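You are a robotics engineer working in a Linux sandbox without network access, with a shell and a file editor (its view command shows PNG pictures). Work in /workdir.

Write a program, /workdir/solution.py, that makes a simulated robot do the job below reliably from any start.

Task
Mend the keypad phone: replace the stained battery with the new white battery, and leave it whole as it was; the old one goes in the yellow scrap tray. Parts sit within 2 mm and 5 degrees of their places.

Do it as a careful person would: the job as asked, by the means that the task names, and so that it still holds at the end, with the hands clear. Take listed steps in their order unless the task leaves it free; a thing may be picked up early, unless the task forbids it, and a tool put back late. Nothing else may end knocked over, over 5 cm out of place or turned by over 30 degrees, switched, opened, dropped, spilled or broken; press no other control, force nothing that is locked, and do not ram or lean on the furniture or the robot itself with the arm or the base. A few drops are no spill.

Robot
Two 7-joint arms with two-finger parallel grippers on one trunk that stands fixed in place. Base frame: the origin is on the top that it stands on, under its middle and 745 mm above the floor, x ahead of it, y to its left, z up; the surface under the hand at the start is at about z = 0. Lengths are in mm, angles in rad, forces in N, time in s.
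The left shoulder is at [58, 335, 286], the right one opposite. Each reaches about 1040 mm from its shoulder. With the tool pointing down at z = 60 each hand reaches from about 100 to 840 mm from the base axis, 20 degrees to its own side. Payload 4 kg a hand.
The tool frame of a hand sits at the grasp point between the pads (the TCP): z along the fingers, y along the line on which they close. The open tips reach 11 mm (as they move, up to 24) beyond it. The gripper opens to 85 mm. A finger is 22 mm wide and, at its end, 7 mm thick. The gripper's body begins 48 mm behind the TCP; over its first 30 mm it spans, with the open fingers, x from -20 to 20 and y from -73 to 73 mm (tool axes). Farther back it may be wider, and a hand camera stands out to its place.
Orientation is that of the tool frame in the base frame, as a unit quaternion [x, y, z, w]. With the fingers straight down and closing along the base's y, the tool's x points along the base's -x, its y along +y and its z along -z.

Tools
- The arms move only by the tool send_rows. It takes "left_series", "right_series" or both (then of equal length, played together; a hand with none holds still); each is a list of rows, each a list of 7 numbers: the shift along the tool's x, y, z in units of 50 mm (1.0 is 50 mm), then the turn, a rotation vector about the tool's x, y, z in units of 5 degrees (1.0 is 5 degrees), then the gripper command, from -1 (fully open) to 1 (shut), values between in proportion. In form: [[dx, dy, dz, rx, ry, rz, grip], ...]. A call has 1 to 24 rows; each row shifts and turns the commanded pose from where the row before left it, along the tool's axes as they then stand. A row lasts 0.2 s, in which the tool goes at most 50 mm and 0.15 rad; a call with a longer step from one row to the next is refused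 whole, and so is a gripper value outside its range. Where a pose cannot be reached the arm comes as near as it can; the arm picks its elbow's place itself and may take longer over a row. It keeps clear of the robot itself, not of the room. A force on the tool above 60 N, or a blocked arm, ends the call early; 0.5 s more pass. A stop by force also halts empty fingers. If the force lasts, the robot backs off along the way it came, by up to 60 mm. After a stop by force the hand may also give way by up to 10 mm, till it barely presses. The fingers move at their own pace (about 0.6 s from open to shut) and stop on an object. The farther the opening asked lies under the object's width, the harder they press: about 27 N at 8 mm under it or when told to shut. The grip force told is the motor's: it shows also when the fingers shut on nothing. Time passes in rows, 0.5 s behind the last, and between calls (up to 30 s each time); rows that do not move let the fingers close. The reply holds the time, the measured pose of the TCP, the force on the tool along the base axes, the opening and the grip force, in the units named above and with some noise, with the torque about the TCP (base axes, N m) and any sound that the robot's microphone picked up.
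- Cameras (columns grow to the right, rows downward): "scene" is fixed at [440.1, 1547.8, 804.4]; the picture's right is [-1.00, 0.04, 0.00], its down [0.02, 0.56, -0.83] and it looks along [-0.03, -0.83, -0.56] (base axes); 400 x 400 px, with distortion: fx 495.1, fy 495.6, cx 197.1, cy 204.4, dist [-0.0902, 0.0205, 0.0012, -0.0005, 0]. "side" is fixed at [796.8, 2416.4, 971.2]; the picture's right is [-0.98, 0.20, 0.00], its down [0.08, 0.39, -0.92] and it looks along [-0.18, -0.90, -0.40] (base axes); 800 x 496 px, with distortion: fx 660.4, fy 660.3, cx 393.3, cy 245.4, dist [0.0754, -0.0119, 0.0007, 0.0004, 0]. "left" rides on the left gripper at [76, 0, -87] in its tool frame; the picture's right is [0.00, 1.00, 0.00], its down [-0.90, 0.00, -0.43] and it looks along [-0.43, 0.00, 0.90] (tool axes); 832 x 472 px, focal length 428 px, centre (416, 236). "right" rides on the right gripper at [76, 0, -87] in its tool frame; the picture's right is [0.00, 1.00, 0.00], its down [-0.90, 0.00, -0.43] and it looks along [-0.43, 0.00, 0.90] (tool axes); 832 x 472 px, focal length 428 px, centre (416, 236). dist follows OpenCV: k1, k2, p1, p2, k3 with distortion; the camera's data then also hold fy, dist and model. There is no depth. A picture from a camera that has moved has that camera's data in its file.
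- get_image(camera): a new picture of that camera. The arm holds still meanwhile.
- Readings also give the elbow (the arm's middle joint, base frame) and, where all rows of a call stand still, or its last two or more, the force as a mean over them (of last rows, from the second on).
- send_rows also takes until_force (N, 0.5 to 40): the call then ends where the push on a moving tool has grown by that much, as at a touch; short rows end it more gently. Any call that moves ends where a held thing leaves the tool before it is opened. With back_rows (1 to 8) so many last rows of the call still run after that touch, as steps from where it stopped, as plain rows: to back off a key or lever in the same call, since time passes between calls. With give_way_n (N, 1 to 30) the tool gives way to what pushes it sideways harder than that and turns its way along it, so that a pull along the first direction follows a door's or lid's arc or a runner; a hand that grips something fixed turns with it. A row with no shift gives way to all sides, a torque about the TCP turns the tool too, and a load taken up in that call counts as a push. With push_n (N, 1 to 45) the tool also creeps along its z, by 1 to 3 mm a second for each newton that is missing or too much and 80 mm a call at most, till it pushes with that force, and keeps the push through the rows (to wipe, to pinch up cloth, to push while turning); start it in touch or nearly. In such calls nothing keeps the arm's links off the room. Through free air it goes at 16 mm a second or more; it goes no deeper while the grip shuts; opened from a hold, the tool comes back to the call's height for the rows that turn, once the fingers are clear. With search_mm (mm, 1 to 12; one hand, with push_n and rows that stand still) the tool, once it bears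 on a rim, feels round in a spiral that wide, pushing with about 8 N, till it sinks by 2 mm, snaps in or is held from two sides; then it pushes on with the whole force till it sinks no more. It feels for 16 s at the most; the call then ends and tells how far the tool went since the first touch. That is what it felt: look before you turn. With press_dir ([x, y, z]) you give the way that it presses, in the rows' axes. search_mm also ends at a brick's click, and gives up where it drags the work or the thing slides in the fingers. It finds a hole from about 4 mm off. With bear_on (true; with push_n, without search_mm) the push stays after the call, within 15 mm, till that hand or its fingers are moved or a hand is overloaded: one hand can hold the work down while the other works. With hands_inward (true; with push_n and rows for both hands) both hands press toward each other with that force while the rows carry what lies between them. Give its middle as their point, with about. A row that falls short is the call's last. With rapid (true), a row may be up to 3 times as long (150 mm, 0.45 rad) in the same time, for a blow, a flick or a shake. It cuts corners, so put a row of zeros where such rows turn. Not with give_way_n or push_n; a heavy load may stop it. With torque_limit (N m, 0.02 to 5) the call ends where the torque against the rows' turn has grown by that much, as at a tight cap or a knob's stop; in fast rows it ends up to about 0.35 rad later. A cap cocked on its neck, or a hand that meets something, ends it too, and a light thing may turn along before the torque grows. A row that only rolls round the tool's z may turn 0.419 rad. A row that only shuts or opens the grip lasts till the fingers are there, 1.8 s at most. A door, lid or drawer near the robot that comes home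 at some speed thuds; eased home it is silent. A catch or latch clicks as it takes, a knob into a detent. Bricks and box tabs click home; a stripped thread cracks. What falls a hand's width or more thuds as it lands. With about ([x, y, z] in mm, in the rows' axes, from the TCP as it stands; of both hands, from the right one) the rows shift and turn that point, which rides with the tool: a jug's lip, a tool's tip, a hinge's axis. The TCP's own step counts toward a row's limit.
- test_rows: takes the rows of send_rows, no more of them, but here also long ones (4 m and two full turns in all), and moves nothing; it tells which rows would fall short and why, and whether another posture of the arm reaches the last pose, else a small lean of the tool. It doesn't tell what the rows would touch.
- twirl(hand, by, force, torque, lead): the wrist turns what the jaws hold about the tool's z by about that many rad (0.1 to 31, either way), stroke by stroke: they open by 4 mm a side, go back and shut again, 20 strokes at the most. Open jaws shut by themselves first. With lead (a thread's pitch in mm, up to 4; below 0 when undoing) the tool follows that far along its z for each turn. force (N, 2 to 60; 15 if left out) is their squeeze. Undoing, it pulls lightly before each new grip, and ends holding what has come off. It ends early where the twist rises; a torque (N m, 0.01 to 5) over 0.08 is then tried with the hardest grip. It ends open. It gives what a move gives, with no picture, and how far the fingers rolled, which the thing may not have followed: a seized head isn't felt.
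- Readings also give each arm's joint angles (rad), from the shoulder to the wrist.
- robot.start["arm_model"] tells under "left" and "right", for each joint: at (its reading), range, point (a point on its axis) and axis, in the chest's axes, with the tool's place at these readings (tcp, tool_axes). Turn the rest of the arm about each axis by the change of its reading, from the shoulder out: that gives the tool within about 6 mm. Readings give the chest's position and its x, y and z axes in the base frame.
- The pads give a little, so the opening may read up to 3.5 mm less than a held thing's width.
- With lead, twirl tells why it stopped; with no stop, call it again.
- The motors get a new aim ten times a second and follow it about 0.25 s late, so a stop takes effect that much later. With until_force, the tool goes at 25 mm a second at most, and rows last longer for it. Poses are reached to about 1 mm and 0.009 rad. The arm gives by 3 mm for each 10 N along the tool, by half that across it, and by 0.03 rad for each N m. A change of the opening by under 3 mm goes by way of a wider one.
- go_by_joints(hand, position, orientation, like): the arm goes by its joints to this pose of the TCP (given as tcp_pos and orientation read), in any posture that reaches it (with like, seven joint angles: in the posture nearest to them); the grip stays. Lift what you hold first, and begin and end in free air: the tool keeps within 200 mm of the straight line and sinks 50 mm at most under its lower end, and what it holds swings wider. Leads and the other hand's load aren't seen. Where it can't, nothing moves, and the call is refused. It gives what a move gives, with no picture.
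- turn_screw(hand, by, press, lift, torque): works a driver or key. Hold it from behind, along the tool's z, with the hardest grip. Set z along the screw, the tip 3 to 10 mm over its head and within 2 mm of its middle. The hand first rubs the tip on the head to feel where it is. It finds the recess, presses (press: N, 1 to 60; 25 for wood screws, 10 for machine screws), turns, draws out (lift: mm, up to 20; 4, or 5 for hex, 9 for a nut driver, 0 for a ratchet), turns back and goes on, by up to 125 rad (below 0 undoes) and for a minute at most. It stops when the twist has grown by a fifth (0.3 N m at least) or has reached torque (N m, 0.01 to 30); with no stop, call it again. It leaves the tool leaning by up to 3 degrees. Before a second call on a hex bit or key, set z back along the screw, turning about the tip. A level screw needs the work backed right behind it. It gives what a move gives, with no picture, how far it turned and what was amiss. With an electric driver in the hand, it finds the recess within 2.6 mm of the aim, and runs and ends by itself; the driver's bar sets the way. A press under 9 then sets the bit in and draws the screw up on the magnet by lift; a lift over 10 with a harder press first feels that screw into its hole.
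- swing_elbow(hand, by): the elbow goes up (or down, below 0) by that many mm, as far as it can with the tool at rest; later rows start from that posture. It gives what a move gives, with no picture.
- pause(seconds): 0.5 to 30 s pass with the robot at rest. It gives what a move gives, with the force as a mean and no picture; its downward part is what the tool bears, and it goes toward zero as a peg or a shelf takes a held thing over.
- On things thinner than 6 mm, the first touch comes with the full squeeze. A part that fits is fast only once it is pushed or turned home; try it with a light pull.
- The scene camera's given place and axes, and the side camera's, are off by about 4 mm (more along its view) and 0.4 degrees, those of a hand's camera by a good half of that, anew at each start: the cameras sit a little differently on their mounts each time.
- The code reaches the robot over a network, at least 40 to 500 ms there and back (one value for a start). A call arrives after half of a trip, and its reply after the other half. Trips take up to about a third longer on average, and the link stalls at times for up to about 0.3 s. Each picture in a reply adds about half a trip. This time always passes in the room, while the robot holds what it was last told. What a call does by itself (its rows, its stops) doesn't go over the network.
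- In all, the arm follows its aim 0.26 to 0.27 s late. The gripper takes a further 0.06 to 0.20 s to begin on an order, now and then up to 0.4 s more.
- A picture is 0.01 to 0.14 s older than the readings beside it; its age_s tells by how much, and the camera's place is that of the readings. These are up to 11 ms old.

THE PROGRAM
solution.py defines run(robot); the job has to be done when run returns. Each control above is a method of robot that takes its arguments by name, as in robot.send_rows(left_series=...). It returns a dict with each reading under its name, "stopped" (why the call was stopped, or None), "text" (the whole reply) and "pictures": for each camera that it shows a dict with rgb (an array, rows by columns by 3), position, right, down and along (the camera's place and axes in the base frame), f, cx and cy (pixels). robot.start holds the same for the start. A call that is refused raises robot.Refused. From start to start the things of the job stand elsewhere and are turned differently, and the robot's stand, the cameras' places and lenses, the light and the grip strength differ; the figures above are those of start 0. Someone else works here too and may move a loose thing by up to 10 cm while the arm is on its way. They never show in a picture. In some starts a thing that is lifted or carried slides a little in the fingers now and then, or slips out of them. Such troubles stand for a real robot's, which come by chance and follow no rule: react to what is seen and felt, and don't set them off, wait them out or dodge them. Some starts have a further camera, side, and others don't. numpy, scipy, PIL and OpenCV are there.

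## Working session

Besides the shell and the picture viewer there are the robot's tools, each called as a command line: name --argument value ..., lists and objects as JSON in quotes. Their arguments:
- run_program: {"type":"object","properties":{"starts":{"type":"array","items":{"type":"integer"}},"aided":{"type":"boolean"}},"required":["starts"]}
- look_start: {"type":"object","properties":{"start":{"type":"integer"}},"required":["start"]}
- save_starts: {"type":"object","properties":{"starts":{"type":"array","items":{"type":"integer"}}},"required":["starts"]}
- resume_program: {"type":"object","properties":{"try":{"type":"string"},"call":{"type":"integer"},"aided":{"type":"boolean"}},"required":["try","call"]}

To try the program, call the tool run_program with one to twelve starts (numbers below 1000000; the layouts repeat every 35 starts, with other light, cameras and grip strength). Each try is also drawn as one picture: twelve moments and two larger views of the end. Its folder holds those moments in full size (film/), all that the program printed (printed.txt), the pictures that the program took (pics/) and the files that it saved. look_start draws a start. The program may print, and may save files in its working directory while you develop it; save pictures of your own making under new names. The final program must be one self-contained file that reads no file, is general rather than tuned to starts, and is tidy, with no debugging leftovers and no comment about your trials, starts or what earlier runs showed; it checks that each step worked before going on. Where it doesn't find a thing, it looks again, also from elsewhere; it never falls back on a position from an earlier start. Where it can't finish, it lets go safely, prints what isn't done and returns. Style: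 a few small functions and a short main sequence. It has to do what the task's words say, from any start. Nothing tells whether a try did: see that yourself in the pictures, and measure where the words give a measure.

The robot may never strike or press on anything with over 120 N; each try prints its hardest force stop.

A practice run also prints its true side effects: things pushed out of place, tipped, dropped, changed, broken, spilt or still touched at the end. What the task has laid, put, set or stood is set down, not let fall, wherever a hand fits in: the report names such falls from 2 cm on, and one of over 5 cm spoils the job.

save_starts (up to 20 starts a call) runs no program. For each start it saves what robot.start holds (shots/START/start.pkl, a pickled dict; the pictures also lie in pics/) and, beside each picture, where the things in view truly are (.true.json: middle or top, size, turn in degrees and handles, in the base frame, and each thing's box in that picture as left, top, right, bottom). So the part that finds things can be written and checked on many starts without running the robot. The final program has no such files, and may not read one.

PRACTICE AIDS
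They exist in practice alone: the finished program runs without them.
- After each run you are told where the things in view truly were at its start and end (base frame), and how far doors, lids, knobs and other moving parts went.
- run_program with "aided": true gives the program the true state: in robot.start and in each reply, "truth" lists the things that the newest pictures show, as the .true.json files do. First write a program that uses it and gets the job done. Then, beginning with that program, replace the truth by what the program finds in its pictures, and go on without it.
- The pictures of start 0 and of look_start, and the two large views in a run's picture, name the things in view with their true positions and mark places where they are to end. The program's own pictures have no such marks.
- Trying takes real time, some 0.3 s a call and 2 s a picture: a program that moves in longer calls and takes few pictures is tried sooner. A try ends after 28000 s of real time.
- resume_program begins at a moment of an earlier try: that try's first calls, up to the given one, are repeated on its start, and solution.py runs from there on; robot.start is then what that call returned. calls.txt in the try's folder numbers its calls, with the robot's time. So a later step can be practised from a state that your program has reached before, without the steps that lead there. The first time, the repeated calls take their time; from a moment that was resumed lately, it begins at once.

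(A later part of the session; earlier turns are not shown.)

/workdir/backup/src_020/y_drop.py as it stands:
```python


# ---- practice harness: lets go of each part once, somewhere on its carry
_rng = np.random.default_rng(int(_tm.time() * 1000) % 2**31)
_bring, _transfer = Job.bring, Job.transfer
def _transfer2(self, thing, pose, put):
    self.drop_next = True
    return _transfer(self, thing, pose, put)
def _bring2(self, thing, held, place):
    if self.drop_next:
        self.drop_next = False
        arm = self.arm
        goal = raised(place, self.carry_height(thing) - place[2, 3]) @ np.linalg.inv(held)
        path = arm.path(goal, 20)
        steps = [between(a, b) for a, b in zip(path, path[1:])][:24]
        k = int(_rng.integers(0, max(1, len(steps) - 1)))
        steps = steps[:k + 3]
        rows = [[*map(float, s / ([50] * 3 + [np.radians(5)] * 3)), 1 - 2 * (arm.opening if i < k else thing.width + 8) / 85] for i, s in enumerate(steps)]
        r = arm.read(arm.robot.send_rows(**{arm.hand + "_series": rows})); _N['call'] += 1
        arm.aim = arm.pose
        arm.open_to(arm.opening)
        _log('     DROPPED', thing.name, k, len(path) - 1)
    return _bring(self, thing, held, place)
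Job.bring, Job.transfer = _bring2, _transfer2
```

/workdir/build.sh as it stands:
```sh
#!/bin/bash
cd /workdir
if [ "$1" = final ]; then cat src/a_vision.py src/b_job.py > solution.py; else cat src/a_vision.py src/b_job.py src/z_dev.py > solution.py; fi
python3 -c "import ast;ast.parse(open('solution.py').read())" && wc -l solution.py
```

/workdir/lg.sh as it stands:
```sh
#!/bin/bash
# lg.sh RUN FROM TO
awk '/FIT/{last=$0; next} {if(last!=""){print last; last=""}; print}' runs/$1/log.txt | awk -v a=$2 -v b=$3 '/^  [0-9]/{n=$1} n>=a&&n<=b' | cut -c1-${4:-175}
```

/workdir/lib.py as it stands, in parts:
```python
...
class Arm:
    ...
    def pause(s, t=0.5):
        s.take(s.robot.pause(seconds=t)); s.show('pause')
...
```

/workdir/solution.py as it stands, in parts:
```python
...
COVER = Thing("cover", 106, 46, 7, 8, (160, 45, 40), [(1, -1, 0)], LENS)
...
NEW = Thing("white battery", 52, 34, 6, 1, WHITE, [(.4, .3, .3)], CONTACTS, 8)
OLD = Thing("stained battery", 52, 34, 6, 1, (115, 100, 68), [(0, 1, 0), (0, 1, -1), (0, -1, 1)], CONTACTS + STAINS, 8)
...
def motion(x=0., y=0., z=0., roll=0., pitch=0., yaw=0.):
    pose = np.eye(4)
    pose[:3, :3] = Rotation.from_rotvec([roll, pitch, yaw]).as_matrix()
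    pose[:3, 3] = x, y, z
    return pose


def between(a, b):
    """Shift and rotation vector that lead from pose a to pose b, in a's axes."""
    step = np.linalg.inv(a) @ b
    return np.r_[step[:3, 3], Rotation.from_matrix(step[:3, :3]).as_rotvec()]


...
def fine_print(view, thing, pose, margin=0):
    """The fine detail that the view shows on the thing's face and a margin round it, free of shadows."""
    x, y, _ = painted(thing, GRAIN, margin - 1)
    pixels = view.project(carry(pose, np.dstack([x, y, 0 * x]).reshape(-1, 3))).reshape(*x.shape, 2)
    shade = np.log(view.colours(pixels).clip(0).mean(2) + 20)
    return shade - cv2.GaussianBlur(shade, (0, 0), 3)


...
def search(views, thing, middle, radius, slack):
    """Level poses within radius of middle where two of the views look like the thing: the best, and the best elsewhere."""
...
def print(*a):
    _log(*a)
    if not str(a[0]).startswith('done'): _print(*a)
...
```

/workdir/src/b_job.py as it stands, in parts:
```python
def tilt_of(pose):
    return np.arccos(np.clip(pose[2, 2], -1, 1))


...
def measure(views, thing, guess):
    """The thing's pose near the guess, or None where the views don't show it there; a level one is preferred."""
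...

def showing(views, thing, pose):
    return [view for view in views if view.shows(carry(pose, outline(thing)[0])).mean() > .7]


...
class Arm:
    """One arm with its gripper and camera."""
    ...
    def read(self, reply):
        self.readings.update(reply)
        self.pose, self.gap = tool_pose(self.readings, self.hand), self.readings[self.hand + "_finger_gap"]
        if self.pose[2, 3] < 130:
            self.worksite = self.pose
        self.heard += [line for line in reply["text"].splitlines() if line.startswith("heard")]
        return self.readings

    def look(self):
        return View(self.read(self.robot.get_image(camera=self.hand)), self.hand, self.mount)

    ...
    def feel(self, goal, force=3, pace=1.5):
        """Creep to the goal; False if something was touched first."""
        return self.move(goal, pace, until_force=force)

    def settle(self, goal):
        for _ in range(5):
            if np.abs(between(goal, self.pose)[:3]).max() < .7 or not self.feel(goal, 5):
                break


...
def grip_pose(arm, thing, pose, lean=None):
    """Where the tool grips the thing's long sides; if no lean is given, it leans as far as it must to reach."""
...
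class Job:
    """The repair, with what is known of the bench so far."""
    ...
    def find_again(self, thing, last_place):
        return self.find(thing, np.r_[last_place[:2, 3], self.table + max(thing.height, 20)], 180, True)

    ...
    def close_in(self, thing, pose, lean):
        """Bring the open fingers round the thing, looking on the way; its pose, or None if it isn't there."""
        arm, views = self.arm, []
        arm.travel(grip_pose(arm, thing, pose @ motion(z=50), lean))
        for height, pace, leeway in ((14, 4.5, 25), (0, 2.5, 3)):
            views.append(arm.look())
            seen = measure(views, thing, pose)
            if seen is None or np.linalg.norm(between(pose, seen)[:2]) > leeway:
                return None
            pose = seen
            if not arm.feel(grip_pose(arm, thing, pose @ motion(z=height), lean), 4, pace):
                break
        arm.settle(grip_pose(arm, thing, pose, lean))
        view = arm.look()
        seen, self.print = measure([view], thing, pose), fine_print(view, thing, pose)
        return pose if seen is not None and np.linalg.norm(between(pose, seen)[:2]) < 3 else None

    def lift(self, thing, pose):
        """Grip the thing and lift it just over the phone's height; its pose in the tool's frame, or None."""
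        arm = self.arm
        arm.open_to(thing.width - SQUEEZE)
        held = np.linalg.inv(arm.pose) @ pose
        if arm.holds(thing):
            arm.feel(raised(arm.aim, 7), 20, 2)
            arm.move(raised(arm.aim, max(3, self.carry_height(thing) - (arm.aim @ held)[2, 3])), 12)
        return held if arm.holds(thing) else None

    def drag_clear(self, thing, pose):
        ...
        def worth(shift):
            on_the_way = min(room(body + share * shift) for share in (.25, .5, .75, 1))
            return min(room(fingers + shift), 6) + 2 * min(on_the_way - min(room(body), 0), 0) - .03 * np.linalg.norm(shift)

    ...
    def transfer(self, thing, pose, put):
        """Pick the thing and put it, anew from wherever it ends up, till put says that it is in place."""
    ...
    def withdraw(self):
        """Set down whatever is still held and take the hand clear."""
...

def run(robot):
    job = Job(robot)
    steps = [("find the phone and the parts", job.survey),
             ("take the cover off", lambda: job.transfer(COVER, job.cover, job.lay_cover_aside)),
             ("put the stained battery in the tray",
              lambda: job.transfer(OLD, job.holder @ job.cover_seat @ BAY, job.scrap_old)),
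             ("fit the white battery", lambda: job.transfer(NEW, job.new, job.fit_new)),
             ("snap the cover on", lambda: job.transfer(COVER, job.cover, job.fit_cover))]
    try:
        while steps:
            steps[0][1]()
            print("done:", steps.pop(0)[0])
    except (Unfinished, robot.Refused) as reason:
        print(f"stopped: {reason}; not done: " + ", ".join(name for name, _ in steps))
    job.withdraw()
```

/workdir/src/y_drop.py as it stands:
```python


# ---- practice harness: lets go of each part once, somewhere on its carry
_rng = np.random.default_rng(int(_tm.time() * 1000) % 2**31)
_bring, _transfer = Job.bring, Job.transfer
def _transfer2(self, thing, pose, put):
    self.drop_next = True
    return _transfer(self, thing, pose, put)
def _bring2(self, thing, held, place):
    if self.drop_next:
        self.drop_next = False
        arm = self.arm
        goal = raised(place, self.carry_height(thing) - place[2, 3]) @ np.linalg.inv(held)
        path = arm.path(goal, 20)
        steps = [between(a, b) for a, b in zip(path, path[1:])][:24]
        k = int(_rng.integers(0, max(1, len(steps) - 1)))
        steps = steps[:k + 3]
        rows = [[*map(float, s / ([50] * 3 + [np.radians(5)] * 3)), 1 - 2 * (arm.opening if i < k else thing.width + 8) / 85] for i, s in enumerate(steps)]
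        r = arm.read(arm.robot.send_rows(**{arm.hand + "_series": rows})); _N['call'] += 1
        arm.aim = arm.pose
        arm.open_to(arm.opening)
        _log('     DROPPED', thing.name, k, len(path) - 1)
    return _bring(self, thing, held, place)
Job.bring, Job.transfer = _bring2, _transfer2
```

```bash
cd /workdir && python3 - <<'E'
p='src/b_job.py'
s=open(p).read()
s=s.replace('''def showing(views, thing, pose):''','''def remeasure(views, thing, pose, leeway):
    """The thing's pose if it is still within leeway of this one; leaning on another thing, it may be half hidden."""
    seen = measure(views, thing, pose)
    if seen is not None and np.linalg.norm(between(pose, seen)[:2]) < leeway:
        return seen
    return (pose if seen is None else seen) if tilt_of(pose) > .08 else None


def showing(views, thing, pose):''')
old=s[s.index("            seen = measure(views, thing, pose)\n            if seen is None or np.linalg.norm(between(pose, seen)[:2]) > leeway:"):s.index("    def lift(self")]
new='''            pose = remeasure(views, thing, pose, leeway)
            if pose is None:
                return None
            if not arm.feel(grip_pose(arm, thing, pose @ motion(z=height), lean), 4, pace):
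                break
        arm.settle(grip_pose(arm, thing, pose, lean))
        view = arm.look()
        self.print = fine_print(view, thing, pose)
        return None if remeasure([view], thing, pose, 3) is None else pose

'''
s=s.replace(old,new)
open(p,'w').write(s)
E
cat > mkresume.py <<'E'
import sys, re
run, step = sys.argv[1], sys.argv[2]
L = open(f'runs/{run}/log.txt').read()
def nums(t): return [float(x) for x in t.split()]
def pose(v): return f'P({v})'
cal = re.findall(r"CAL \[(.*?)\] \['\[(.*?)\]', '\[(.*?)\]'\]", L)[-1]
spot = re.search(r'SPOT \[(.*?)\]', L)[1]
pre = L[:L.index('done: find')]
tray = re.findall(r'FIT tray .*? match \S+ \[(.*?)\]', pre)[-1]
new = re.findall(r'FIT white battery .*? match \S+ \[(.*?)\]', pre)[-1]
hand = 'left' if nums(cal[1])[1] > 0 else 'right'
print(f'''

def run(robot):
    def P(v):
        m = np.eye(4); m[:3, 3] = v[:3]; m[:3, :3] = Rotation.from_euler('xyz', v[3:], degrees=True).as_matrix(); return m
    job = Job.__new__(Job)
    job.arm = Arm.__new__(Arm); a = job.arm
    a.robot, a.hand, a.shoulder = robot, {hand!r}, np.array([58., {335 if hand == 'left' else -335}, 286])
    a.mount, a.opening, a.heard, a.readings = {pose(nums(cal[0]))}, 48, [], {{}}
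    a.read(robot.pause(seconds=.5)); a.aim = a.pose
    job.holder = {pose(nums(cal[2]))}
    job.cover_seat = np.linalg.inv(job.holder) @ {pose(nums(cal[1]))}
    job.table = job.holder[2, 3] - 13
    job.cover = job.spot = {pose(nums(spot))}
    job.tray = {pose(nums(tray))}
    job.rest = job.new = {pose(nums(new))}
    thing, put = {{'old': (OLD, job.scrap_old), 'new': (NEW, job.fit_new), 'cover': (COVER, job.fit_cover)}}[{step!r}]
    job.transfer(thing, job.find_again(thing, a.worksite), put)
    job.withdraw()
''')
E
./build.sh && python3 mkresume.py 021_start1 old >> solution.py && tail -22 solution.py
```

```text
888 solution.py
    p = _again(self, thing, w); _log('     FOUND', thing.name, _s(p), _tr(thing)); return p
Job.find_again = _again2


def run(robot):
    def P(v):
        m = np.eye(4); m[:3, 3] = v[:3]; m[:3, :3] = Rotation.from_euler('xyz', v[3:], degrees=True).as_matrix(); return m
    job = Job.__new__(Job)
    job.arm = Arm.__new__(Arm); a = job.arm
    a.robot, a.hand, a.shoulder = robot, 'right', np.array([58., -335, 286])
    a.mount, a.opening, a.heard, a.readings = P([1.34, 0.77, -2.97, 0.07, 0.07, -0.2]), 48, [], {}
    a.read(robot.pause(seconds=.5)); a.aim = a.pose
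    job.holder = P([625.47, -428.45, 12.66, 0.0, 0.0, -44.99])
    job.cover_seat = np.linalg.inv(job.holder) @ P([625.54, -428.53, 37.85, 0.0, 0.0, -44.98])
    job.table = job.holder[2, 3] - 13
    job.cover = job.spot = P([679.19, -315.31, 6.66, 0.0, 0.0, -44.99])
    job.tray = P([501.51, -290.24, 26.74, 0.0, 0.0, 134.99])
    job.rest = job.new = P([773.4, -441.79, 18.19, 0.0, 0.0, -47.79])
    thing, put = {'old': (OLD, job.scrap_old), 'new': (NEW, job.fit_new), 'cover': (COVER, job.fit_cover)}['old']
    job.transfer(thing, job.find_again(thing, a.worksite), put)
    job.withdraw()
```

resume_program --try "021_start1" --call 91 --aided true

```text
start 1: the program ran to its end; ended at 230 s after 29 calls; force stops 0; side effects: none; picture: runs/022_start1/film.png
truly, at the start (base frame, mm): white battery middle [773.0, -441.0, 16.0], turned 132.0 degrees; keypad phone middle [625.0, -428.0, 30.0], turned 135.0 degrees; red battery cover middle [625.0, -428.0, 35.0], turned 135.0 degrees; yellow scrap tray top [502.0, -290.0, 4.0], turned 135.0 degrees; battery leaflet middle [452.0, -606.0, 133.0], turned 119.0 degrees; scrap tray middle [502.0, -290.0, 14.0], turned 135.0 degrees; iron phone holder middle [625.0, -428.0, 15.0], turned 135.0 degrees
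truly, at the end (base frame, mm): white battery middle [773.0, -441.0, 16.0], turned 132.0 degrees; keypad phone middle [625.0, -428.0, 30.0], turned 135.0 degrees; red battery cover middle [681.0, -318.0, 4.0], turned 135.0 degrees; stained battery middle [502.0, -291.0, 7.0], turned 135.0 degrees; yellow scrap tray top [502.0, -290.0, 4.0], turned 135.0 degrees; scrap tray middle [502.0, -290.0, 14.0], turned 135.0 degrees; iron phone holder middle [625.0, -428.0, 15.0], turned 135.0 degrees; battery leaflet middle [452.0, -606.0, 133.0], turned 119.0 degrees; battery rest middle [773.0, -441.0, 7.0], turned 132.0 degrees
```

```bash
cd /workdir && ./lg.sh 022_start1 0 60 170; ./build.sh && python3 mkresume.py 021_start26 old >> solution.py
```

```text
  1 t177.8 travel<find<find_again n3 516.2 -305.8 171.0 0.5 -0.0 -44.9 f 1 gap 47.9 
  2 t178.9 travel<find<find_again n1 516.1 -305.5 170.2 -0.2 -2.6 -42.0 f 0 gap 47.9 
  3 LOOK find<find_again 
  4 t182.8 travel<find<find_again n12 514.5 -304.1 171.0 0.1 -2.6 49.9 f 1 gap 47.9 
  5 LOOK find<find_again 
     FIT stained battery [3, 5] free6 match 1.00 [555.72 -347.44 18.01 1.28 32.04 -44.20] TRUE [554.0, -346.0, 17.0] 135.0 34
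     FOUND stained battery [555.72 -347.44 18.01 1.28 32.04 -44.20] TRUE [554.0, -346.0, 17.0] 135.0 34
  6 t194.4 open_to<pick n1 514.4 -304.0 171.0 0.1 -2.6 49.7 f 1 gap 47.9 
  7 t198.6 travel<close_in<pick n16 582.9 -374.3 172.1 0.7 32.2 -44.8 f 0 gap 47.9 
  8 t200.2 travel<close_in<pick n3 580.8 -375.5 77.5 0.8 32.2 -44.6 f 0 gap 47.9 
  9 LOOK close_in<pick 
     FIT stained battery [9] free6 match 1.00 [554.59 -346.06 17.49 -0.60 34.29 -44.67] TRUE [554.0, -346.0, 17.0] 135.0 34
  10 t203.7 feel<close_in<pick n9 568.3 -358.5 44.3 -0.8 34.5 -45.0 f 1 gap 47.9 
  11 LOOK close_in<pick 
     FIT stained battery [9, 11] free6 match 0.55 [553.12 -344.78 20.63 0.34 23.99 -45.60] TRUE [554.0, -346.0, 17.0] 135.0 34
  12 t206.7 feel<close_in<pick n6 562.1 -355.0 34.4 -0.3 34.2 -44.6 f 1 gap 47.9 
  13 t207.8 feel<settle<close_in<pick n1 562.3 -353.9 33.3 -0.4 34.2 -45.1 f 0 gap 47.9 
  14 LOOK close_in<pick 
     FIT stained battery [14] free6 match 0.74 [550.64 -342.56 22.25 1.07 19.59 -47.43] TRUE [554.0, -346.0, 17.0] 135.0 34
  15 t210.2 open_to<lift<pick n1 562.3 -353.9 33.3 -0.4 34.2 -45.1 f 1 gap 34.0 
  16 t211.9 feel<lift<pick n4 561.6 -353.8 40.6 -0.3 34.1 -45.1 f 1 gap 34.0 
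  17 t213.4 lift<pick n3 562.1 -352.5 67.3 -0.3 34.1 -45.1 f 1 gap 34.0 
  18 t214.5 travel<bring<over_tray<scrap_old n1 561.9 -352.7 70.4 -0.3 34.1 -45.1 f 1 gap 34.0 
  19 t216.4 travel<bring<over_tray<scrap_old n5 501.7 -291.2 71.2 0.0 -0.1 -44.9 f 1 gap 34.0 
  20 LOOK over_tray<scrap_old 
     FIT tray [20] free3 match 1.00 [501.55 -290.31 26.74 0.00 0.00 135.00] TRUE [502.0, -290.0, 14.0] 135.0 0
  21 t219.7 feel<set_down<scrap_old n9 501.7 -291.4 34.7 0.0 0.0 -44.9 f 1 gap 34.0 
  22 t222.0 feel<set_down<scrap_old n10 501.5 -291.3 27.1 0.0 0.0 -44.9 f 1 gap 34.0 ['stopped in row 7 TOUCH']
  23 t223.4 open_to<let_go<set_down<scrap_old n1 501.6 -291.2 27.0 0.0 0.0 -45.0 f 1 gap 46.2 
  24 t224.9 let_go<set_down<scrap_old n3 502.4 -290.4 66.8 0.0 0.0 -45.0 f 0 gap 46.2 
  25 LOOK locate<scrap_old 
     FIT stained battery [25] free4 match 1.00 [501.42 -291.21 8.29 0.00 0.00 -44.60] TRUE [502.0, -291.0, 7.0] 135.0 0
  26 LOOK locate<scrap_old 
     FIT tray [26] free4 match 1.00 [501.86 -290.16 27.22 0.00 0.00 135.00] TRUE [502.0, -290.0, 14.0] 135.0 0
  27 t227.8 withdraw n4 502.1 -290.3 180.9 0.0 -0.1 -45.0 f 0 gap 46.2 
  28 t229.3 open_to<withdraw n1 502.2 -290.0 180.5 0.0 0.0 -45.0 f 0 gap 84.9 
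888 solution.py
```

resume_program --try "021_start26" --call 77 --aided true

```text
start 26: the program ran to its end; ended at 280 s after 109 calls; force stops 0; side effects: none; picture: runs/023_start26/film.png
truly, at the start (base frame, mm): white battery middle [621.0, 677.0, 16.0], turned -140.0 degrees; keypad phone middle [463.0, 520.0, 30.0], turned -135.0 degrees; red battery cover middle [463.0, 520.0, 35.0], turned -135.0 degrees; yellow scrap tray top [325.0, 396.0, 4.0], turned -135.0 degrees; iron phone holder middle [463.0, 520.0, 15.0], turned -135.0 degrees; battery leaflet middle [657.0, 404.0, 133.0], turned -129.0 degrees; battery rest middle [621.0, 677.0, 7.0], turned -140.0 degrees; scrap tray middle [325.0, 396.0, 14.0], turned -135.0 degrees
truly, at the end (base frame, mm): white battery middle [621.0, 677.0, 16.0], turned -140.0 degrees; keypad phone middle [463.0, 520.0, 30.0], turned -135.0 degrees; red battery cover middle [350.0, 578.0, 4.0], turned -140.0 degrees; stained battery middle [325.0, 397.0, 7.0], turned 80.0 degrees; yellow scrap tray top [324.0, 393.0, 4.0], turned -131.0 degrees; scrap tray middle [324.0, 393.0, 14.0], turned -131.0 degrees; iron phone holder middle [463.0, 520.0, 15.0], turned -135.0 degrees; battery leaflet middle [657.0, 404.0, 133.0], turned -129.0 degrees; battery rest middle [621.0, 677.0, 7.0], turned -140.0 degrees
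```

```bash
cd /workdir && ./lg.sh 023_start26 0 110 170 | grep -v "^ *[0-9]* t.*travel<find"
```

```text
  3 LOOK find<find_again 
  5 LOOK find<find_again 
     FIT stained battery [3, 5] free3 match 0.98 [379.78 460.91 14.15 -11.26 -15.73 78.25] TRUE [380.0, 462.0, 12.0] 78.0 162
     FOUND stained battery [381.26 462.24 8.48 168.75 -15.73 78.24] TRUE [380.0, 462.0, 12.0] 78.0 162
  6 t142.6 open_to<pick n1 339.7 408.4 168.8 0.0 -2.7 60.2 f 1 gap 47.6 
  7 t144.0 travel<close_in<pick n4 364.4 449.0 169.1 -11.0 -11.6 77.2 f 1 gap 47.6 
  8 t145.2 travel<close_in<pick n3 363.9 449.2 80.0 -11.0 -11.6 77.2 f 1 gap 47.6 
  9 LOOK close_in<pick 
     FIT stained battery [9] free6 match 1.00 [379.70 459.32 13.43 -9.34 -18.32 78.81] TRUE [380.0, 462.0, 12.0] 78.0 162
  10 t147.9 feel<close_in<pick n9 370.6 451.5 55.4 -9.7 -14.9 77.9 f 1 gap 47.6 ['stopped in row 8 TOUCH']
  11 t149.2 feel<settle<close_in<pick n17 370.4 451.5 55.3 -9.5 -15.5 77.7 f 2 gap 47.6 ['stopped in row 3 TOUCH']
  12 LOOK close_in<pick 
     FIT stained battery [12] free6 match 1.00 [379.75 459.73 13.92 -8.76 -17.71 78.48] TRUE [380.0, 462.0, 12.0] 78.0 162
  13 t150.8 open_to<pick n1 370.1 451.5 55.7 -9.4 -15.4 77.8 f 3 gap 40.8 
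  14 t151.7 travel<close_in<pick n1 369.4 451.2 77.9 -9.6 -15.3 77.9 f 1 gap 40.8 
  15 t152.5 travel<close_in<pick n1 364.0 442.8 78.9 -9.4 -16.3 78.9 f 1 gap 40.8 
  16 LOOK close_in<pick 
     FIT stained battery [16] free6 match 1.00 [381.81 460.48 13.80 -10.60 -17.89 81.21] TRUE [382.0, 463.0, 13.0] 81.0 161
  17 t155.2 feel<close_in<pick n9 371.6 449.2 55.9 -9.9 -16.0 80.5 f 1 gap 40.8 ['stopped in row 8 TOUCH']
  18 t156.6 feel<settle<close_in<pick n18 371.2 449.0 56.0 -10.4 -16.1 80.6 f 2 gap 40.8 ['stopped in row 3 TOUCH']
  19 LOOK close_in<pick 
     FIT stained battery [19] free6 match 1.00 [381.74 460.60 13.95 -10.93 -18.06 81.10] TRUE [382.0, 463.0, 13.0] 81.0 161
  20 t157.8 travel<drag_clear<pick n1 376.8 455.9 58.0 -10.3 -16.0 81.2 f 0 gap 40.8 
  21 t159.1 open_to<drag_clear<pick n1 376.9 455.9 57.9 -10.3 -16.0 81.2 f 1 gap 0.0 
  22 t161.6 feel<drag_clear<pick n13 376.8 456.0 37.8 -10.3 -16.0 81.2 f 2 gap 0.0 ['stopped in row 10 TOUCH']
  23 t167.0 drag_clear<pick n24 345.8 482.0 36.7 -10.3 -15.5 81.2 f 1 gap 0.0 
  24 t168.4 drag_clear<pick n4 345.8 481.5 65.3 -10.5 -15.8 81.1 f 1 gap 0.0 
  27 LOOK find<find_again 
  29 LOOK find<find_again 
     FIT stained battery [27, 29] free3 match 0.91 [356.23 488.29 6.32 -10.26 -3.08 80.17] TRUE [357.0, 489.0, 3.0] 81.0 180
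     FOUND stained battery [357.36 488.32 0.42 169.73 -3.03 80.46] TRUE [357.0, 489.0, 3.0] 81.0 180
  30 t180.3 open_to<pick n1 346.1 481.9 168.1 0.0 -3.3 72.6 f 0 gap 47.7 
  31 t181.5 travel<close_in<pick n3 343.4 486.4 168.1 -10.5 -3.4 80.2 f 2 gap 47.7 
  32 t182.8 travel<close_in<pick n3 342.3 488.0 72.8 -10.5 -3.4 80.0 f 1 gap 47.7 
  33 LOOK close_in<pick 
     FIT stained battery [33] free4 match 1.00 [357.54 485.55 1.02 0.00 0.00 80.81] TRUE [357.0, 489.0, 3.0] 81.0 180
  34 t185.9 feel<close_in<pick n10 356.5 485.0 34.7 -1.2 -0.3 80.2 f 1 gap 47.8 ['stopped in row 10 TOUCH']
  35 t187.2 feel<settle<close_in<pick n11 356.7 485.5 34.8 -0.9 -0.4 80.3 f 1 gap 47.5 ['stopped in row 3 TOUCH']
  36 LOOK close_in<pick 
     FIT stained battery [36] free4 match 1.00 [356.50 487.78 4.95 0.00 0.00 80.91] TRUE [357.0, 489.0, 3.0] 81.0 180
  37 t188.5 open_to<pick n1 357.4 485.2 36.0 -1.2 -0.3 80.3 f 3 gap 41.2 
  38 t189.4 travel<close_in<pick n1 356.4 485.7 68.7 -1.1 -0.4 80.3 f 1 gap 40.8 
  39 t190.2 travel<close_in<pick n1 357.8 485.6 69.4 0.0 -0.3 81.1 f 1 gap 40.8 
  40 LOOK close_in<pick 
     FIT stained battery [40] free4 match 1.00 [356.35 487.17 3.98 0.00 0.00 80.87] TRUE [357.0, 489.0, 3.0] 81.0 180
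  41 t192.7 feel<close_in<pick n8 357.3 487.7 36.3 0.0 -0.2 80.9 f 1 gap 40.8 
  42 LOOK close_in<pick 
     FIT stained battery [40, 42] free4 match 1.00 [356.55 487.53 4.53 0.00 0.00 80.90] TRUE [357.0, 489.0, 3.0] 81.0 180
  43 t194.1 feel<close_in<pick n6 357.0 487.8 36.3 0.0 -0.3 80.9 f 1 gap 40.8 ['stopped in row 2 TOUCH']
  44 t195.3 feel<settle<close_in<pick n10 357.1 487.9 36.3 0.0 -0.3 80.9 f 0 gap 40.8 ['stopped in row 3 TOUCH']
  45 LOOK close_in<pick 
     FIT stained battery [45] free4 match 1.00 [356.58 487.64 4.76 0.00 0.00 80.98] TRUE [357.0, 489.0, 3.0] 81.0 180
  46 t196.6 travel<drag_clear<pick n1 356.4 486.6 47.8 -0.1 0.2 81.0 f 1 gap 40.8 
  47 t197.4 travel<drag_clear<pick n1 355.3 486.7 47.9 -0.1 0.2 81.0 f 1 gap 40.8 
  48 t198.7 open_to<drag_clear<pick n1 355.3 486.7 48.0 -0.1 0.2 81.0 f 0 gap 0.1 
  49 t201.2 feel<drag_clear<pick n12 356.2 487.0 29.2 -0.1 0.2 80.9 f 1 gap 0.1 ['stopped in row 10 TOUCH']
  50 t203.0 drag_clear<pick n6 345.2 497.8 29.2 -0.1 0.1 81.0 f 4 gap 0.1 
  51 t204.4 drag_clear<pick n4 344.9 497.1 57.6 -0.1 0.2 81.0 f 1 gap 0.1 
  54 LOOK find<find_again 
  56 LOOK find<find_again 
     FIT stained battery [54, 56] free3 match 1.00 [345.38 498.13 4.46 0.00 0.00 80.97] TRUE [345.0, 499.0, 3.0] 81.0 180
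     FOUND stained battery [345.39 498.13 -1.54 180.00 0.00 80.99] TRUE [345.0, 499.0, 3.0] 81.0 180
  57 t215.5 open_to<pick n1 344.6 497.6 168.5 -0.0 -2.5 75.5 f 2 gap 48.7 
  58 t216.6 travel<close_in<pick n2 345.6 498.1 168.8 0.1 0.2 81.0 f 1 gap 48.7 
  59 t217.8 travel<close_in<pick n3 344.7 496.8 69.7 0.3 0.3 81.0 f 1 gap 48.7 
  60 LOOK close_in<pick 
     FIT stained battery [60] free4 match 1.00 [345.09 496.89 3.76 0.00 0.00 80.78] TRUE [345.0, 499.0, 3.0] 81.0 180
  61 t220.6 feel<close_in<pick n9 344.0 496.9 34.6 0.1 0.2 81.0 f 1 gap 48.7 
  62 LOOK close_in<pick 
     FIT stained battery [60, 62] free4 match 0.98 [345.23 497.29 4.51 0.00 0.00 80.89] TRUE [345.0, 499.0, 3.0] 81.0 180
  63 t222.1 feel<close_in<pick n6 343.9 496.7 32.8 0.1 0.2 81.0 f 2 gap 48.3 ['stopped in row 3 TOUCH']
  64 t223.3 feel<settle<close_in<pick n7 344.0 496.7 32.8 0.1 0.2 81.0 f 1 gap 48.3 ['stopped in row 3 TOUCH']
  65 LOOK close_in<pick 
     FIT stained battery [65] free6 match 1.00 [345.32 496.86 4.81 -0.13 -1.32 80.92] TRUE [345.0, 499.0, 3.0] 81.0 180
  66 t224.7 open_to<pick n1 344.4 496.8 32.9 0.1 0.2 81.0 f 1 gap 41.8 
  67 t225.7 travel<close_in<pick n2 343.1 496.9 71.9 0.1 0.1 81.0 f 1 gap 41.8 
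  68 t226.6 travel<close_in<pick n1 345.2 498.2 72.0 0.1 0.2 81.0 f 1 gap 41.8 
  69 LOOK close_in<pick 
     FIT stained battery [69] free4 match 1.00 [345.19 496.85 3.86 0.00 0.00 80.76] TRUE [345.0, 499.0, 3.0] 81.0 180
  70 t229.3 feel<close_in<pick n9 344.8 497.6 36.5 -0.2 0.1 80.5 f 1 gap 41.8 
  71 LOOK close_in<pick 
     FIT stained battery [69, 71] free4 match 0.98 [345.24 497.23 4.67 0.00 0.00 80.89] TRUE [345.0, 499.0, 3.0] 81.0 180
  72 t231.1 feel<close_in<pick n6 345.3 497.4 30.2 -0.3 0.2 80.5 f 1 gap 41.8 ['stopped in row 5 TOUCH']
  73 t232.3 feel<settle<close_in<pick n5 345.7 497.4 30.5 0.1 0.2 81.0 f 1 gap 41.8 ['stopped in row 3 TOUCH']
  74 LOOK close_in<pick 
     FIT stained battery [74] free4 match 0.98 [345.35 497.27 4.78 0.00 0.00 80.95] TRUE [345.0, 499.0, 3.0] 81.0 180
  75 t233.6 travel<drag_clear<pick n1 345.7 498.5 49.1 0.1 0.1 80.9 f 0 gap 41.8 
  76 t234.4 travel<drag_clear<pick n1 345.7 498.0 48.6 0.2 0.1 80.9 f 1 gap 41.8 
  77 t236.2 open_to<drag_clear<pick n1 345.4 497.8 48.8 -0.1 -0.2 81.0 f 1 gap 0.0 
  78 t238.9 feel<drag_clear<pick n13 345.6 497.6 29.4 -0.1 -0.2 81.0 f 1 gap 0.0 ['stopped in row 10 TOUCH']
  79 t241.9 drag_clear<pick n12 316.8 502.6 29.4 -0.3 -0.2 80.9 f 5 gap 0.0 
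  80 t243.3 drag_clear<pick n4 315.8 503.3 58.6 -0.2 -0.3 81.0 f 0 gap 0.0 
  83 LOOK find<find_again 
  85 LOOK find<find_again 
     FIT stained battery [83, 85] free3 match 0.98 [316.63 502.88 3.82 0.00 0.00 80.87] TRUE [317.0, 504.0, 3.0] 81.0 180
     FOUND stained battery [316.64 502.87 -2.18 180.00 0.00 80.87] TRUE [317.0, 504.0, 3.0] 81.0 180
  86 t254.0 open_to<pick n1 315.5 503.5 168.2 -0.0 -2.9 78.9 f 0 gap 48.4 
  87 t254.8 travel<close_in<pick n1 316.1 503.3 168.3 0.2 0.0 81.1 f 1 gap 48.4 
  88 t256.2 travel<close_in<pick n3 312.9 500.7 70.4 0.2 0.1 80.9 f 1 gap 48.4 
  89 LOOK close_in<pick 
     FIT stained battery [89] free4 match 1.00 [316.61 501.50 3.76 0.00 0.00 80.70] TRUE [317.0, 504.0, 3.0] 81.0 180
  90 t258.9 feel<close_in<pick n9 315.0 501.4 34.2 0.2 0.1 80.3 f 1 gap 48.4 
  91 LOOK close_in<pick 
     FIT stained battery [89, 91] free6 match 0.98 [316.72 501.37 4.54 -0.11 -1.16 80.72] TRUE [317.0, 504.0, 3.0] 81.0 180
  92 t261.0 feel<close_in<pick n5 316.3 500.6 21.6 0.3 -0.9 81.1 f 1 gap 48.4 
  93 t261.9 feel<settle<close_in<pick n1 316.0 500.1 22.5 -0.1 -1.3 80.5 f 1 gap 48.4 
  94 t262.7 feel<settle<close_in<pick n1 317.0 501.4 22.4 0.0 -1.2 80.5 f 1 gap 48.4 
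  95 LOOK close_in<pick 
     FIT stained battery [95] free6 match 1.00 [316.75 500.85 4.39 -0.47 -1.30 80.87] TRUE [317.0, 504.0, 3.0] 81.0 180
  96 t264.3 open_to<lift<pick n1 317.5 501.4 23.4 -0.1 -1.3 80.5 f 3 gap 34.0 
  97 t265.8 feel<lift<pick n4 316.6 501.7 28.5 0.0 -1.2 80.5 f 1 gap 34.0 
  98 t267.2 lift<pick n4 316.6 500.1 71.4 0.0 -1.2 80.6 f 1 gap 34.0 
  99 t269.0 travel<bring<over_tray<scrap_old n6 324.2 395.5 74.3 -0.1 -0.2 80.6 f 1 gap 34.0 
  100 LOOK over_tray<scrap_old 
     FIT tray [100] free3 match 0.82 [323.85 391.38 26.53 0.00 0.00 48.74] TRUE [324.0, 393.0, 14.0] -131.0 0
  101 t271.8 feel<set_down<scrap_old n9 323.9 396.1 35.9 -0.2 -0.1 80.6 f 1 gap 34.0 
  102 t273.9 feel<set_down<scrap_old n10 326.3 395.6 28.2 -0.2 -0.1 80.6 f 1 gap 34.0 ['stopped in row 8 TOUCH']
  103 t275.0 open_to<let_go<set_down<scrap_old n1 325.1 395.8 28.2 -0.2 -0.1 80.6 f 1 gap 46.7 
  104 t276.2 let_go<set_down<scrap_old n3 325.8 396.4 67.6 -0.3 -0.2 80.8 f 0 gap 46.7 
  105 LOOK locate<scrap_old 
     FIT stained battery [105] free6 match 0.79 [324.93 396.54 9.38 0.83 1.10 80.48] TRUE [325.0, 397.0, 7.0] 80.0 180
  106 LOOK locate<scrap_old 
     FIT tray [106] free4 match 1.00 [323.97 392.00 27.72 0.00 0.00 48.71] TRUE [324.0, 393.0, 14.0] -131.0 0
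  107 t278.3 withdraw n4 326.2 395.6 179.7 -0.3 -0.2 80.6 f 1 gap 46.7 
  108 t279.9 open_to<withdraw n1 326.9 395.5 179.3 -0.1 -0.2 80.6 f 1 gap 85.1 
```

```bash
cd /workdir && sed -i 's/min(room(fingers + shift), 6)/min(room(fingers + shift), 14)/' src/b_job.py && ./build.sh && cat src/y_drop.py >> solution.py
```

```text
888 solution.py
```

run_program --starts '[0,2,3,5,7,8,10,11,12,13,1,29]' --aided true

```text
start 0: the program ran to its end; ended at 421 s after 245 calls; force stops 0; side effects: none; picture: runs/024_start0/film.png
truly, at the start (base frame, mm): white battery middle [460.0, 722.0, 16.0], turned -108.0 degrees; keypad phone middle [463.0, 520.0, 30.0], turned -135.0 degrees; red battery cover middle [463.0, 520.0, 35.0], turned -135.0 degrees; yellow scrap tray top [325.0, 396.0, 4.0], turned -135.0 degrees; iron phone holder middle [463.0, 520.0, 15.0], turned -135.0 degrees; battery rest middle [460.0, 722.0, 7.0], turned -108.0 degrees; scrap tray middle [325.0, 396.0, 14.0], turned -135.0 degrees; battery leaflet middle [657.0, 329.0, 133.0], turned -132.0 degrees
truly, at the end (base frame, mm): white battery middle [457.0, 513.0, 34.0], turned -135.0 degrees; keypad phone middle [463.0, 520.0, 30.0], turned -135.0 degrees; red battery cover middle [463.0, 520.0, 35.0], turned -135.0 degrees; stained battery middle [323.0, 395.0, 7.0], turned -133.0 degrees; yellow scrap tray top [325.0, 396.0, 4.0], turned -135.0 degrees; iron phone holder middle [463.0, 520.0, 15.0], turned -135.0 degrees; scrap tray middle [325.0, 396.0, 14.0], turned -135.0 degrees; battery rest middle [460.0, 722.0, 7.0], turned -108.0 degrees; battery leaflet middle [657.0, 329.0, 133.0], turned -132.0 degrees; small yellow plug middle [771.0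, 769.0, 4.0], turned -135.0 degrees

start 2: the program ran to its end; ended at 408 s after 217 calls; force stops 0; side effects: none; picture: runs/024_start2/film.png
truly, at the start (base frame, mm): white battery middle [637.0, 618.0, 16.0], turned -100.0 degrees; keypad phone middle [463.0, 520.0, 30.0], turned -135.0 degrees; red battery cover middle [463.0, 520.0, 35.0], turned -135.0 degrees; yellow scrap tray top [325.0, 396.0, 4.0], turned -135.0 degrees; iron phone holder middle [463.0, 520.0, 15.0], turned -135.0 degrees; scrap tray middle [325.0, 396.0, 14.0], turned -135.0 degrees; battery leaflet middle [686.0, 350.0, 133.0], turned -138.0 degrees; battery rest middle [637.0, 618.0, 7.0], turned -100.0 degrees
truly, at the end (base frame, mm): white battery middle [456.0, 513.0, 34.0], turned -135.0 degrees; keypad phone middle [463.0, 520.0, 30.0], turned -135.0 degrees; red battery cover middle [463.0, 520.0, 35.0], turned -135.0 degrees; stained battery middle [325.0, 397.0, 7.0], turned 41.0 degrees; yellow scrap tray top [325.0, 396.0, 4.0], turned -135.0 degrees; iron phone holder middle [463.0, 520.0, 15.0], turned -135.0 degrees; scrap tray middle [325.0, 396.0, 14.0], turned -135.0 degrees; battery rest middle [637.0, 618.0, 7.0], turned -100.0 degrees; battery leaflet middle [686.0, 350.0, 133.0], turned -138.0 degrees; small yellow plug middle [771.0, 769.0, 4.0], turned -135.0 degrees

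start 3: the program ran to its end; ended at 558 s after 295 calls; force stops 0; side effects: none; picture: runs/024_start3/film.png
truly, at the start (base frame, mm): white battery middle [443.0, 658.0, 16.0], turned -149.0 degrees; keypad phone middle [463.0, 520.0, 30.0], turned -135.0 degrees; red battery cover middle [463.0, 520.0, 35.0], turned -135.0 degrees; yellow scrap tray top [325.0, 396.0, 4.0], turned -135.0 degrees; iron phone holder middle [463.0, 520.0, 15.0], turned -135.0 degrees; scrap tray middle [325.0, 396.0, 14.0], turned -135.0 degrees; battery rest middle [443.0, 658.0, 7.0], turned -149.0 degrees; battery leaflet middle [709.0, 423.0, 133.0], turned -123.0 degrees
truly, at the end (base frame, mm): white battery middle [457.0, 514.0, 34.0], turned -135.0 degrees; keypad phone middle [463.0, 520.0, 30.0], turned -135.0 degrees; red battery cover middle [405.0, 560.0, 23.0], turned -135.0 degrees; stained battery middle [325.0, 396.0, 7.0], turned -136.0 degrees; yellow scrap tray top [325.0, 396.0, 4.0], turned -135.0 degrees; battery leaflet middle [709.0, 423.0, 133.0], turned -123.0 degrees; iron phone holder middle [463.0, 520.0, 15.0], turned -135.0 degrees; battery rest middle [443.0, 658.0, 7.0], turned -149.0 degrees; scrap tray middle [325.0, 396.0, 14.0], turned -135.0 degrees; small yellow plug middle [771.0, 769.0, 4.0], turned -135.0 degrees; purple phone middle [880.0, 668.0, 40.0], turned -135.0 degrees
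stopped: could not find the cover; not done: snap the cover on

start 5: the program ran to its end; ended at 369 s after 247 calls; force stops 0; side effects: none; picture: runs/024_start5/film.png
truly, at the start (base frame, mm): white battery middle [453.0, 730.0, 16.0], turned -156.0 degrees; keypad phone middle [463.0, 520.0, 30.0], turned -135.0 degrees; red battery cover middle [463.0, 520.0, 35.0], turned -135.0 degrees; yellow scrap tray top [325.0, 396.0, 4.0], turned -135.0 degrees; iron phone holder middle [463.0, 520.0, 15.0], turned -135.0 degrees; battery leaflet middle [619.0, 324.0, 133.0], turned -131.0 degrees; scrap tray middle [325.0, 396.0, 14.0], turned -135.0 degrees; battery rest middle [453.0, 730.0, 7.0], turned -156.0 degrees
truly, at the end (base frame, mm): white battery middle [457.0, 514.0, 34.0], turned -135.0 degrees; keypad phone middle [463.0, 520.0, 30.0], turned -135.0 degrees; red battery cover middle [463.0, 520.0, 35.0], turned -135.0 degrees; stained battery middle [325.0, 396.0, 7.0], turned -135.0 degrees; yellow scrap tray top [325.0, 396.0, 4.0], turned -135.0 degrees; iron phone holder middle [463.0, 520.0, 15.0], turned -135.0 degrees; scrap tray middle [325.0, 396.0, 14.0], turned -135.0 degrees; battery leaflet middle [619.0, 324.0, 133.0], turned -131.0 degrees; battery rest middle [453.0, 730.0, 7.0], turned -156.0 degrees; small yellow plug middle [771.0, 769.0, 4.0], turned -135.0 degrees

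start 7: the program ran to its end; ended at 332 s after 209 calls; force stops 0; side effects: none; picture: runs/024_start7/film.png
truly, at the start (base frame, mm): white battery middle [538.0, 668.0, 16.0], turned -158.0 degrees; keypad phone middle [463.0, 520.0, 30.0], turned -135.0 degrees; red battery cover middle [463.0, 520.0, 35.0], turned -135.0 degrees; yellow scrap tray top [325.0, 396.0, 4.0], turned -135.0 degrees; iron phone holder middle [463.0, 520.0, 15.0], turned -135.0 degrees; battery rest middle [538.0, 668.0, 7.0], turned -158.0 degrees; battery leaflet middle [571.0, 335.0, 133.0], turned -143.0 degrees; scrap tray middle [325.0, 396.0, 14.0], turned -135.0 degrees; small yellow plug middle [771.0, 769.0, 4.0], turned -135.0 degrees; yellow lead middle [700.0, 877.0, 2.0]
truly, at the end (base frame, mm): white battery middle [457.0, 513.0, 34.0], turned -135.0 degrees; keypad phone middle [463.0, 520.0, 30.0], turned -135.0 degrees; red battery cover middle [463.0, 520.0, 35.0], turned -135.0 degrees; stained battery middle [325.0, 395.0, 7.0], turned -135.0 degrees; yellow scrap tray top [325.0, 396.0, 4.0], turned -135.0 degrees; iron phone holder middle [463.0, 520.0, 15.0], turned -135.0 degrees; battery leaflet middle [571.0, 335.0, 133.0], turned -143.0 degrees; battery rest middle [541.0, 665.0, 7.0], turned -158.0 degrees; scrap tray middle [325.0, 396.0, 14.0], turned -135.0 degrees

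start 8: the program ran to its end; ended at 526 s after 287 calls; force stops 0; side effects: none; picture: runs/024_start8/film.png
truly, at the start (base frame, mm): white battery middle [461.0, 683.0, 16.0], turned -99.0 degrees; keypad phone middle [463.0, 520.0, 30.0], turned -135.0 degrees; red battery cover middle [463.0, 520.0, 35.0], turned -135.0 degrees; yellow scrap tray top [325.0, 396.0, 4.0], turned -135.0 degrees; battery rest middle [461.0, 683.0, 7.0], turned -99.0 degrees; iron phone holder middle [463.0, 520.0, 15.0], turned -135.0 degrees; battery leaflet middle [612.0, 352.0, 133.0], turned -125.0 degrees; scrap tray middle [325.0, 396.0, 14.0], turned -135.0 degrees
truly, at the end (base frame, mm): white battery middle [457.0, 513.0, 34.0], turned -135.0 degrees; keypad phone middle [463.0, 520.0, 30.0], turned -135.0 degrees; red battery cover middle [463.0, 520.0, 35.0], turned -135.0 degrees; stained battery middle [336.0, 415.0, 7.0], turned -132.0 degrees; yellow scrap tray top [325.0, 396.0, 4.0], turned -135.0 degrees; iron phone holder middle [463.0, 520.0, 15.0], turned -135.0 degrees; battery leaflet middle [612.0, 352.0, 133.0], turned -125.0 degrees; battery rest middle [461.0, 683.0, 7.0], turned -99.0 degrees; scrap tray middle [325.0, 396.0, 14.0], turned -135.0 degrees; small yellow plug middle [771.0, 769.0, 4.0], turned -135.0 degrees

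start 10: the program ran to its end; ended at 367 s after 197 calls; force stops 0; side effects: none; picture: runs/024_start10/film.png
truly, at the start (base frame, mm): white battery middle [586.0, 640.0, 16.0], turned -163.0 degrees; keypad phone middle [463.0, 520.0, 30.0], turned -135.0 degrees; red battery cover middle [463.0, 520.0, 35.0], turned -135.0 degrees; yellow scrap tray top [325.0, 396.0, 4.0], turned -135.0 degrees; iron phone holder middle [463.0, 520.0, 15.0], turned -135.0 degrees; scrap tray middle [325.0, 396.0, 14.0], turned -135.0 degrees; battery leaflet middle [672.0, 462.0, 133.0], turned -133.0 degrees; battery rest middle [586.0, 640.0, 7.0], turned -163.0 degrees
truly, at the end (base frame, mm): white battery middle [457.0, 513.0, 34.0], turned -135.0 degrees; keypad phone middle [463.0, 520.0, 30.0], turned -135.0 degrees; red battery cover middle [463.0, 520.0, 35.0], turned -135.0 degrees; stained battery middle [326.0, 398.0, 7.0], turned -134.0 degrees; yellow scrap tray top [325.0, 396.0, 4.0], turned -135.0 degrees; iron phone holder middle [463.0, 520.0, 15.0], turned -135.0 degrees; battery leaflet middle [672.0, 462.0, 133.0], turned -133.0 degrees; battery rest middle [586.0, 640.0, 7.0], turned -162.0 degrees; scrap tray middle [325.0, 396.0, 14.0], turned -135.0 degrees; small yellow plug middle [771.0, 769.0, 4.0], turned -135.0 degrees

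start 11: the program ran to its end; ended at 646 s after 163 calls; force stops 0; side effects: none; picture: runs/024_start11/film.png
truly, at the start (base frame, mm): white battery middle [434.0, 661.0, 16.0], turned -148.0 degrees; keypad phone middle [463.0, 520.0, 30.0], turned -135.0 degrees; red battery cover middle [463.0, 520.0, 35.0], turned -135.0 degrees; yellow scrap tray top [325.0, 396.0, 4.0], turned -135.0 degrees; iron phone holder middle [463.0, 520.0, 15.0], turned -135.0 degrees; battery rest middle [434.0, 661.0, 7.0], turned -148.0 degrees; scrap tray middle [325.0, 396.0, 14.0], turned -135.0 degrees; battery leaflet middle [702.0, 387.0, 133.0], turned -117.0 degrees
truly, at the end (base frame, mm): white battery middle [434.0, 661.0, 16.0], turned -148.0 degrees; keypad phone middle [463.0, 520.0, 30.0], turned -135.0 degrees; red battery cover middle [319.0, 571.0, 4.0], turned -135.0 degrees; stained battery middle [345.0, 430.0, 30.0], turned 178.0 degrees; yellow scrap tray top [325.0, 396.0, 4.0], turned -135.0 degrees; battery leaflet middle [702.0, 387.0, 133.0], turned -117.0 degrees; scrap tray middle [325.0, 396.0, 14.0], turned -135.0 degrees; iron phone holder middle [463.0, 520.0, 15.0], turned -135.0 degrees
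stopped: could not find the stained battery; not done: put the stained battery in the tray, fit the white battery, snap the cover on

start 12: the program ran to its end; ended at 484 s after 277 calls; force stops 0; side effects: none; picture: runs/024_start12/film.png
truly, at the start (base frame, mm): white battery middle [587.0, 497.0, 16.0], turned -150.0 degrees; keypad phone middle [463.0, 520.0, 30.0], turned -135.0 degrees; red battery cover middle [463.0, 520.0, 35.0], turned -135.0 degrees; yellow scrap tray top [325.0, 396.0, 4.0], turned -135.0 degrees; iron phone holder middle [463.0, 520.0, 15.0], turned -135.0 degrees; battery rest middle [587.0, 497.0, 7.0], turned -150.0 degrees; scrap tray middle [325.0, 396.0, 14.0], turned -135.0 degrees; battery leaflet middle [670.0, 330.0, 133.0], turned -128.0 degrees
truly, at the end (base frame, mm): white battery middle [457.0, 513.0, 36.0], turned -134.0 degrees; keypad phone middle [462.0, 522.0, 30.0], turned -133.0 degrees; red battery cover middle [353.0, 573.0, 4.0], turned -135.0 degrees; stained battery middle [326.0, 396.0, 7.0], turned -130.0 degrees; yellow scrap tray top [324.0, 395.0, 4.0], turned -135.0 degrees; battery leaflet middle [670.0, 330.0, 133.0], turned -128.0 degrees; battery rest middle [588.0, 497.0, 7.0], turned -149.0 degrees; iron phone holder middle [462.0, 522.0, 15.0], turned -133.0 degrees; purple phone middle [880.0, 668.0, 40.0], turned -135.0 degrees; scrap tray middle [324.0, 395.0, 14.0], turned -135.0 degrees; small yellow plug middle [771.0, 769.0, 4.0], turned -135.0 degrees
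stopped: could not find the holder; not done: fit the white battery, snap the cover on

start 13: the program ran to its end; ended at 334 s after 193 calls; force stops 0; side effects: none; picture: runs/024_start13/film.png
truly, at the start (base frame, mm): white battery middle [616.0, 604.0, 16.0], turned -145.0 degrees; keypad phone middle [463.0, 520.0, 30.0], turned -135.0 degrees; red battery cover middle [463.0, 520.0, 35.0], turned -135.0 degrees; yellow scrap tray top [325.0, 396.0, 4.0], turned -135.0 degrees; iron phone holder middle [463.0, 520.0, 15.0], turned -135.0 degrees; scrap tray middle [325.0, 396.0, 14.0], turned -135.0 degrees; battery leaflet middle [693.0, 395.0, 133.0], turned -129.0 degrees; battery rest middle [616.0, 604.0, 7.0], turned -145.0 degrees
truly, at the end (base frame, mm): white battery middle [457.0, 513.0, 34.0], turned -135.0 degrees; keypad phone middle [463.0, 520.0, 30.0], turned -135.0 degrees; red battery cover middle [463.0, 520.0, 35.0], turned -135.0 degrees; stained battery middle [325.0, 396.0, 7.0], turned -109.0 degrees; yellow scrap tray top [324.0, 395.0, 4.0], turned -135.0 degrees; iron phone holder middle [463.0, 520.0, 15.0], turned -135.0 degrees; battery rest middle [617.0, 604.0, 7.0], turned -146.0 degrees; scrap tray middle [324.0, 395.0, 14.0], turned -135.0 degrees; battery leaflet middle [693.0, 395.0, 133.0], turned -129.0 degrees; small yellow plug middle [771.0, 769.0, 4.0], turned -135.0 degrees

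start 1: the program ran to its end; ended at 440 s after 221 calls; force stops 0; side effects: none; picture: runs/024_start1/film.png
truly, at the start (base frame, mm): white battery middle [773.0, -441.0, 16.0], turned 132.0 degrees; keypad phone middle [625.0, -428.0, 30.0], turned 135.0 degrees; red battery cover middle [625.0, -428.0, 35.0], turned 135.0 degrees; yellow scrap tray top [502.0, -290.0, 4.0], turned 135.0 degrees; battery leaflet middle [452.0, -606.0, 133.0], turned 119.0 degrees; scrap tray middle [502.0, -290.0, 14.0], turned 135.0 degrees; iron phone holder middle [625.0, -428.0, 15.0], turned 135.0 degrees
truly, at the end (base frame, mm): white battery middle [619.0, -421.0, 34.0], turned 135.0 degrees; keypad phone middle [625.0, -428.0, 30.0], turned 135.0 degrees; red battery cover middle [625.0, -428.0, 35.0], turned 135.0 degrees; stained battery middle [500.0, -289.0, 7.0], turned 133.0 degrees; yellow scrap tray top [501.0, -290.0, 4.0], turned 135.0 degrees; iron phone holder middle [625.0, -428.0, 15.0], turned 135.0 degrees; battery rest middle [773.0, -441.0, 7.0], turned 132.0 degrees; scrap tray middle [501.0, -290.0, 14.0], turned 135.0 degrees; battery leaflet middle [452.0, -606.0, 133.0], turned 119.0 degrees; small yellow plug middle [875.0, -736.0, 4.0], turned 135.0 degrees

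start 29: the program ran to its end; ended at 349 s after 200 calls; force stops 0; side effects: none; picture: runs/024_start29/film.png
truly, at the start (base frame, mm): white battery middle [569.0, 706.0, 16.0], turned -121.0 degrees; keypad phone middle [463.0, 520.0, 30.0], turned -135.0 degrees; red battery cover middle [463.0, 520.0, 35.0], turned -135.0 degrees; yellow scrap tray top [325.0, 396.0, 4.0], turned -135.0 degrees; iron phone holder middle [463.0, 520.0, 15.0], turned -135.0 degrees; battery rest middle [569.0, 706.0, 7.0], turned -121.0 degrees; scrap tray middle [325.0, 396.0, 14.0], turned -135.0 degrees; battery leaflet middle [636.0, 297.0, 133.0], turned -148.0 degrees; small yellow plug middle [771.0, 769.0, 4.0], turned -135.0 degrees; yellow lead middle [700.0, 877.0, 2.0]
truly, at the end (base frame, mm): white battery middle [457.0, 513.0, 34.0], turned -135.0 degrees; keypad phone middle [463.0, 520.0, 30.0], turned -135.0 degrees; red battery cover middle [463.0, 520.0, 35.0], turned -135.0 degrees; stained battery middle [331.0, 401.0, 7.0], turned 53.0 degrees; yellow scrap tray top [325.0, 396.0, 4.0], turned -135.0 degrees; iron phone holder middle [463.0, 520.0, 15.0], turned -135.0 degrees; scrap tray middle [325.0, 396.0, 14.0], turned -135.0 degrees; battery rest middle [569.0, 706.0, 7.0], turned -121.0 degrees; battery leaflet middle [636.0, 297.0, 133.0], turned -148.0 degrees; small yellow plug middle [771.0, 769.0, 4.0], turned -135.0 degrees
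```

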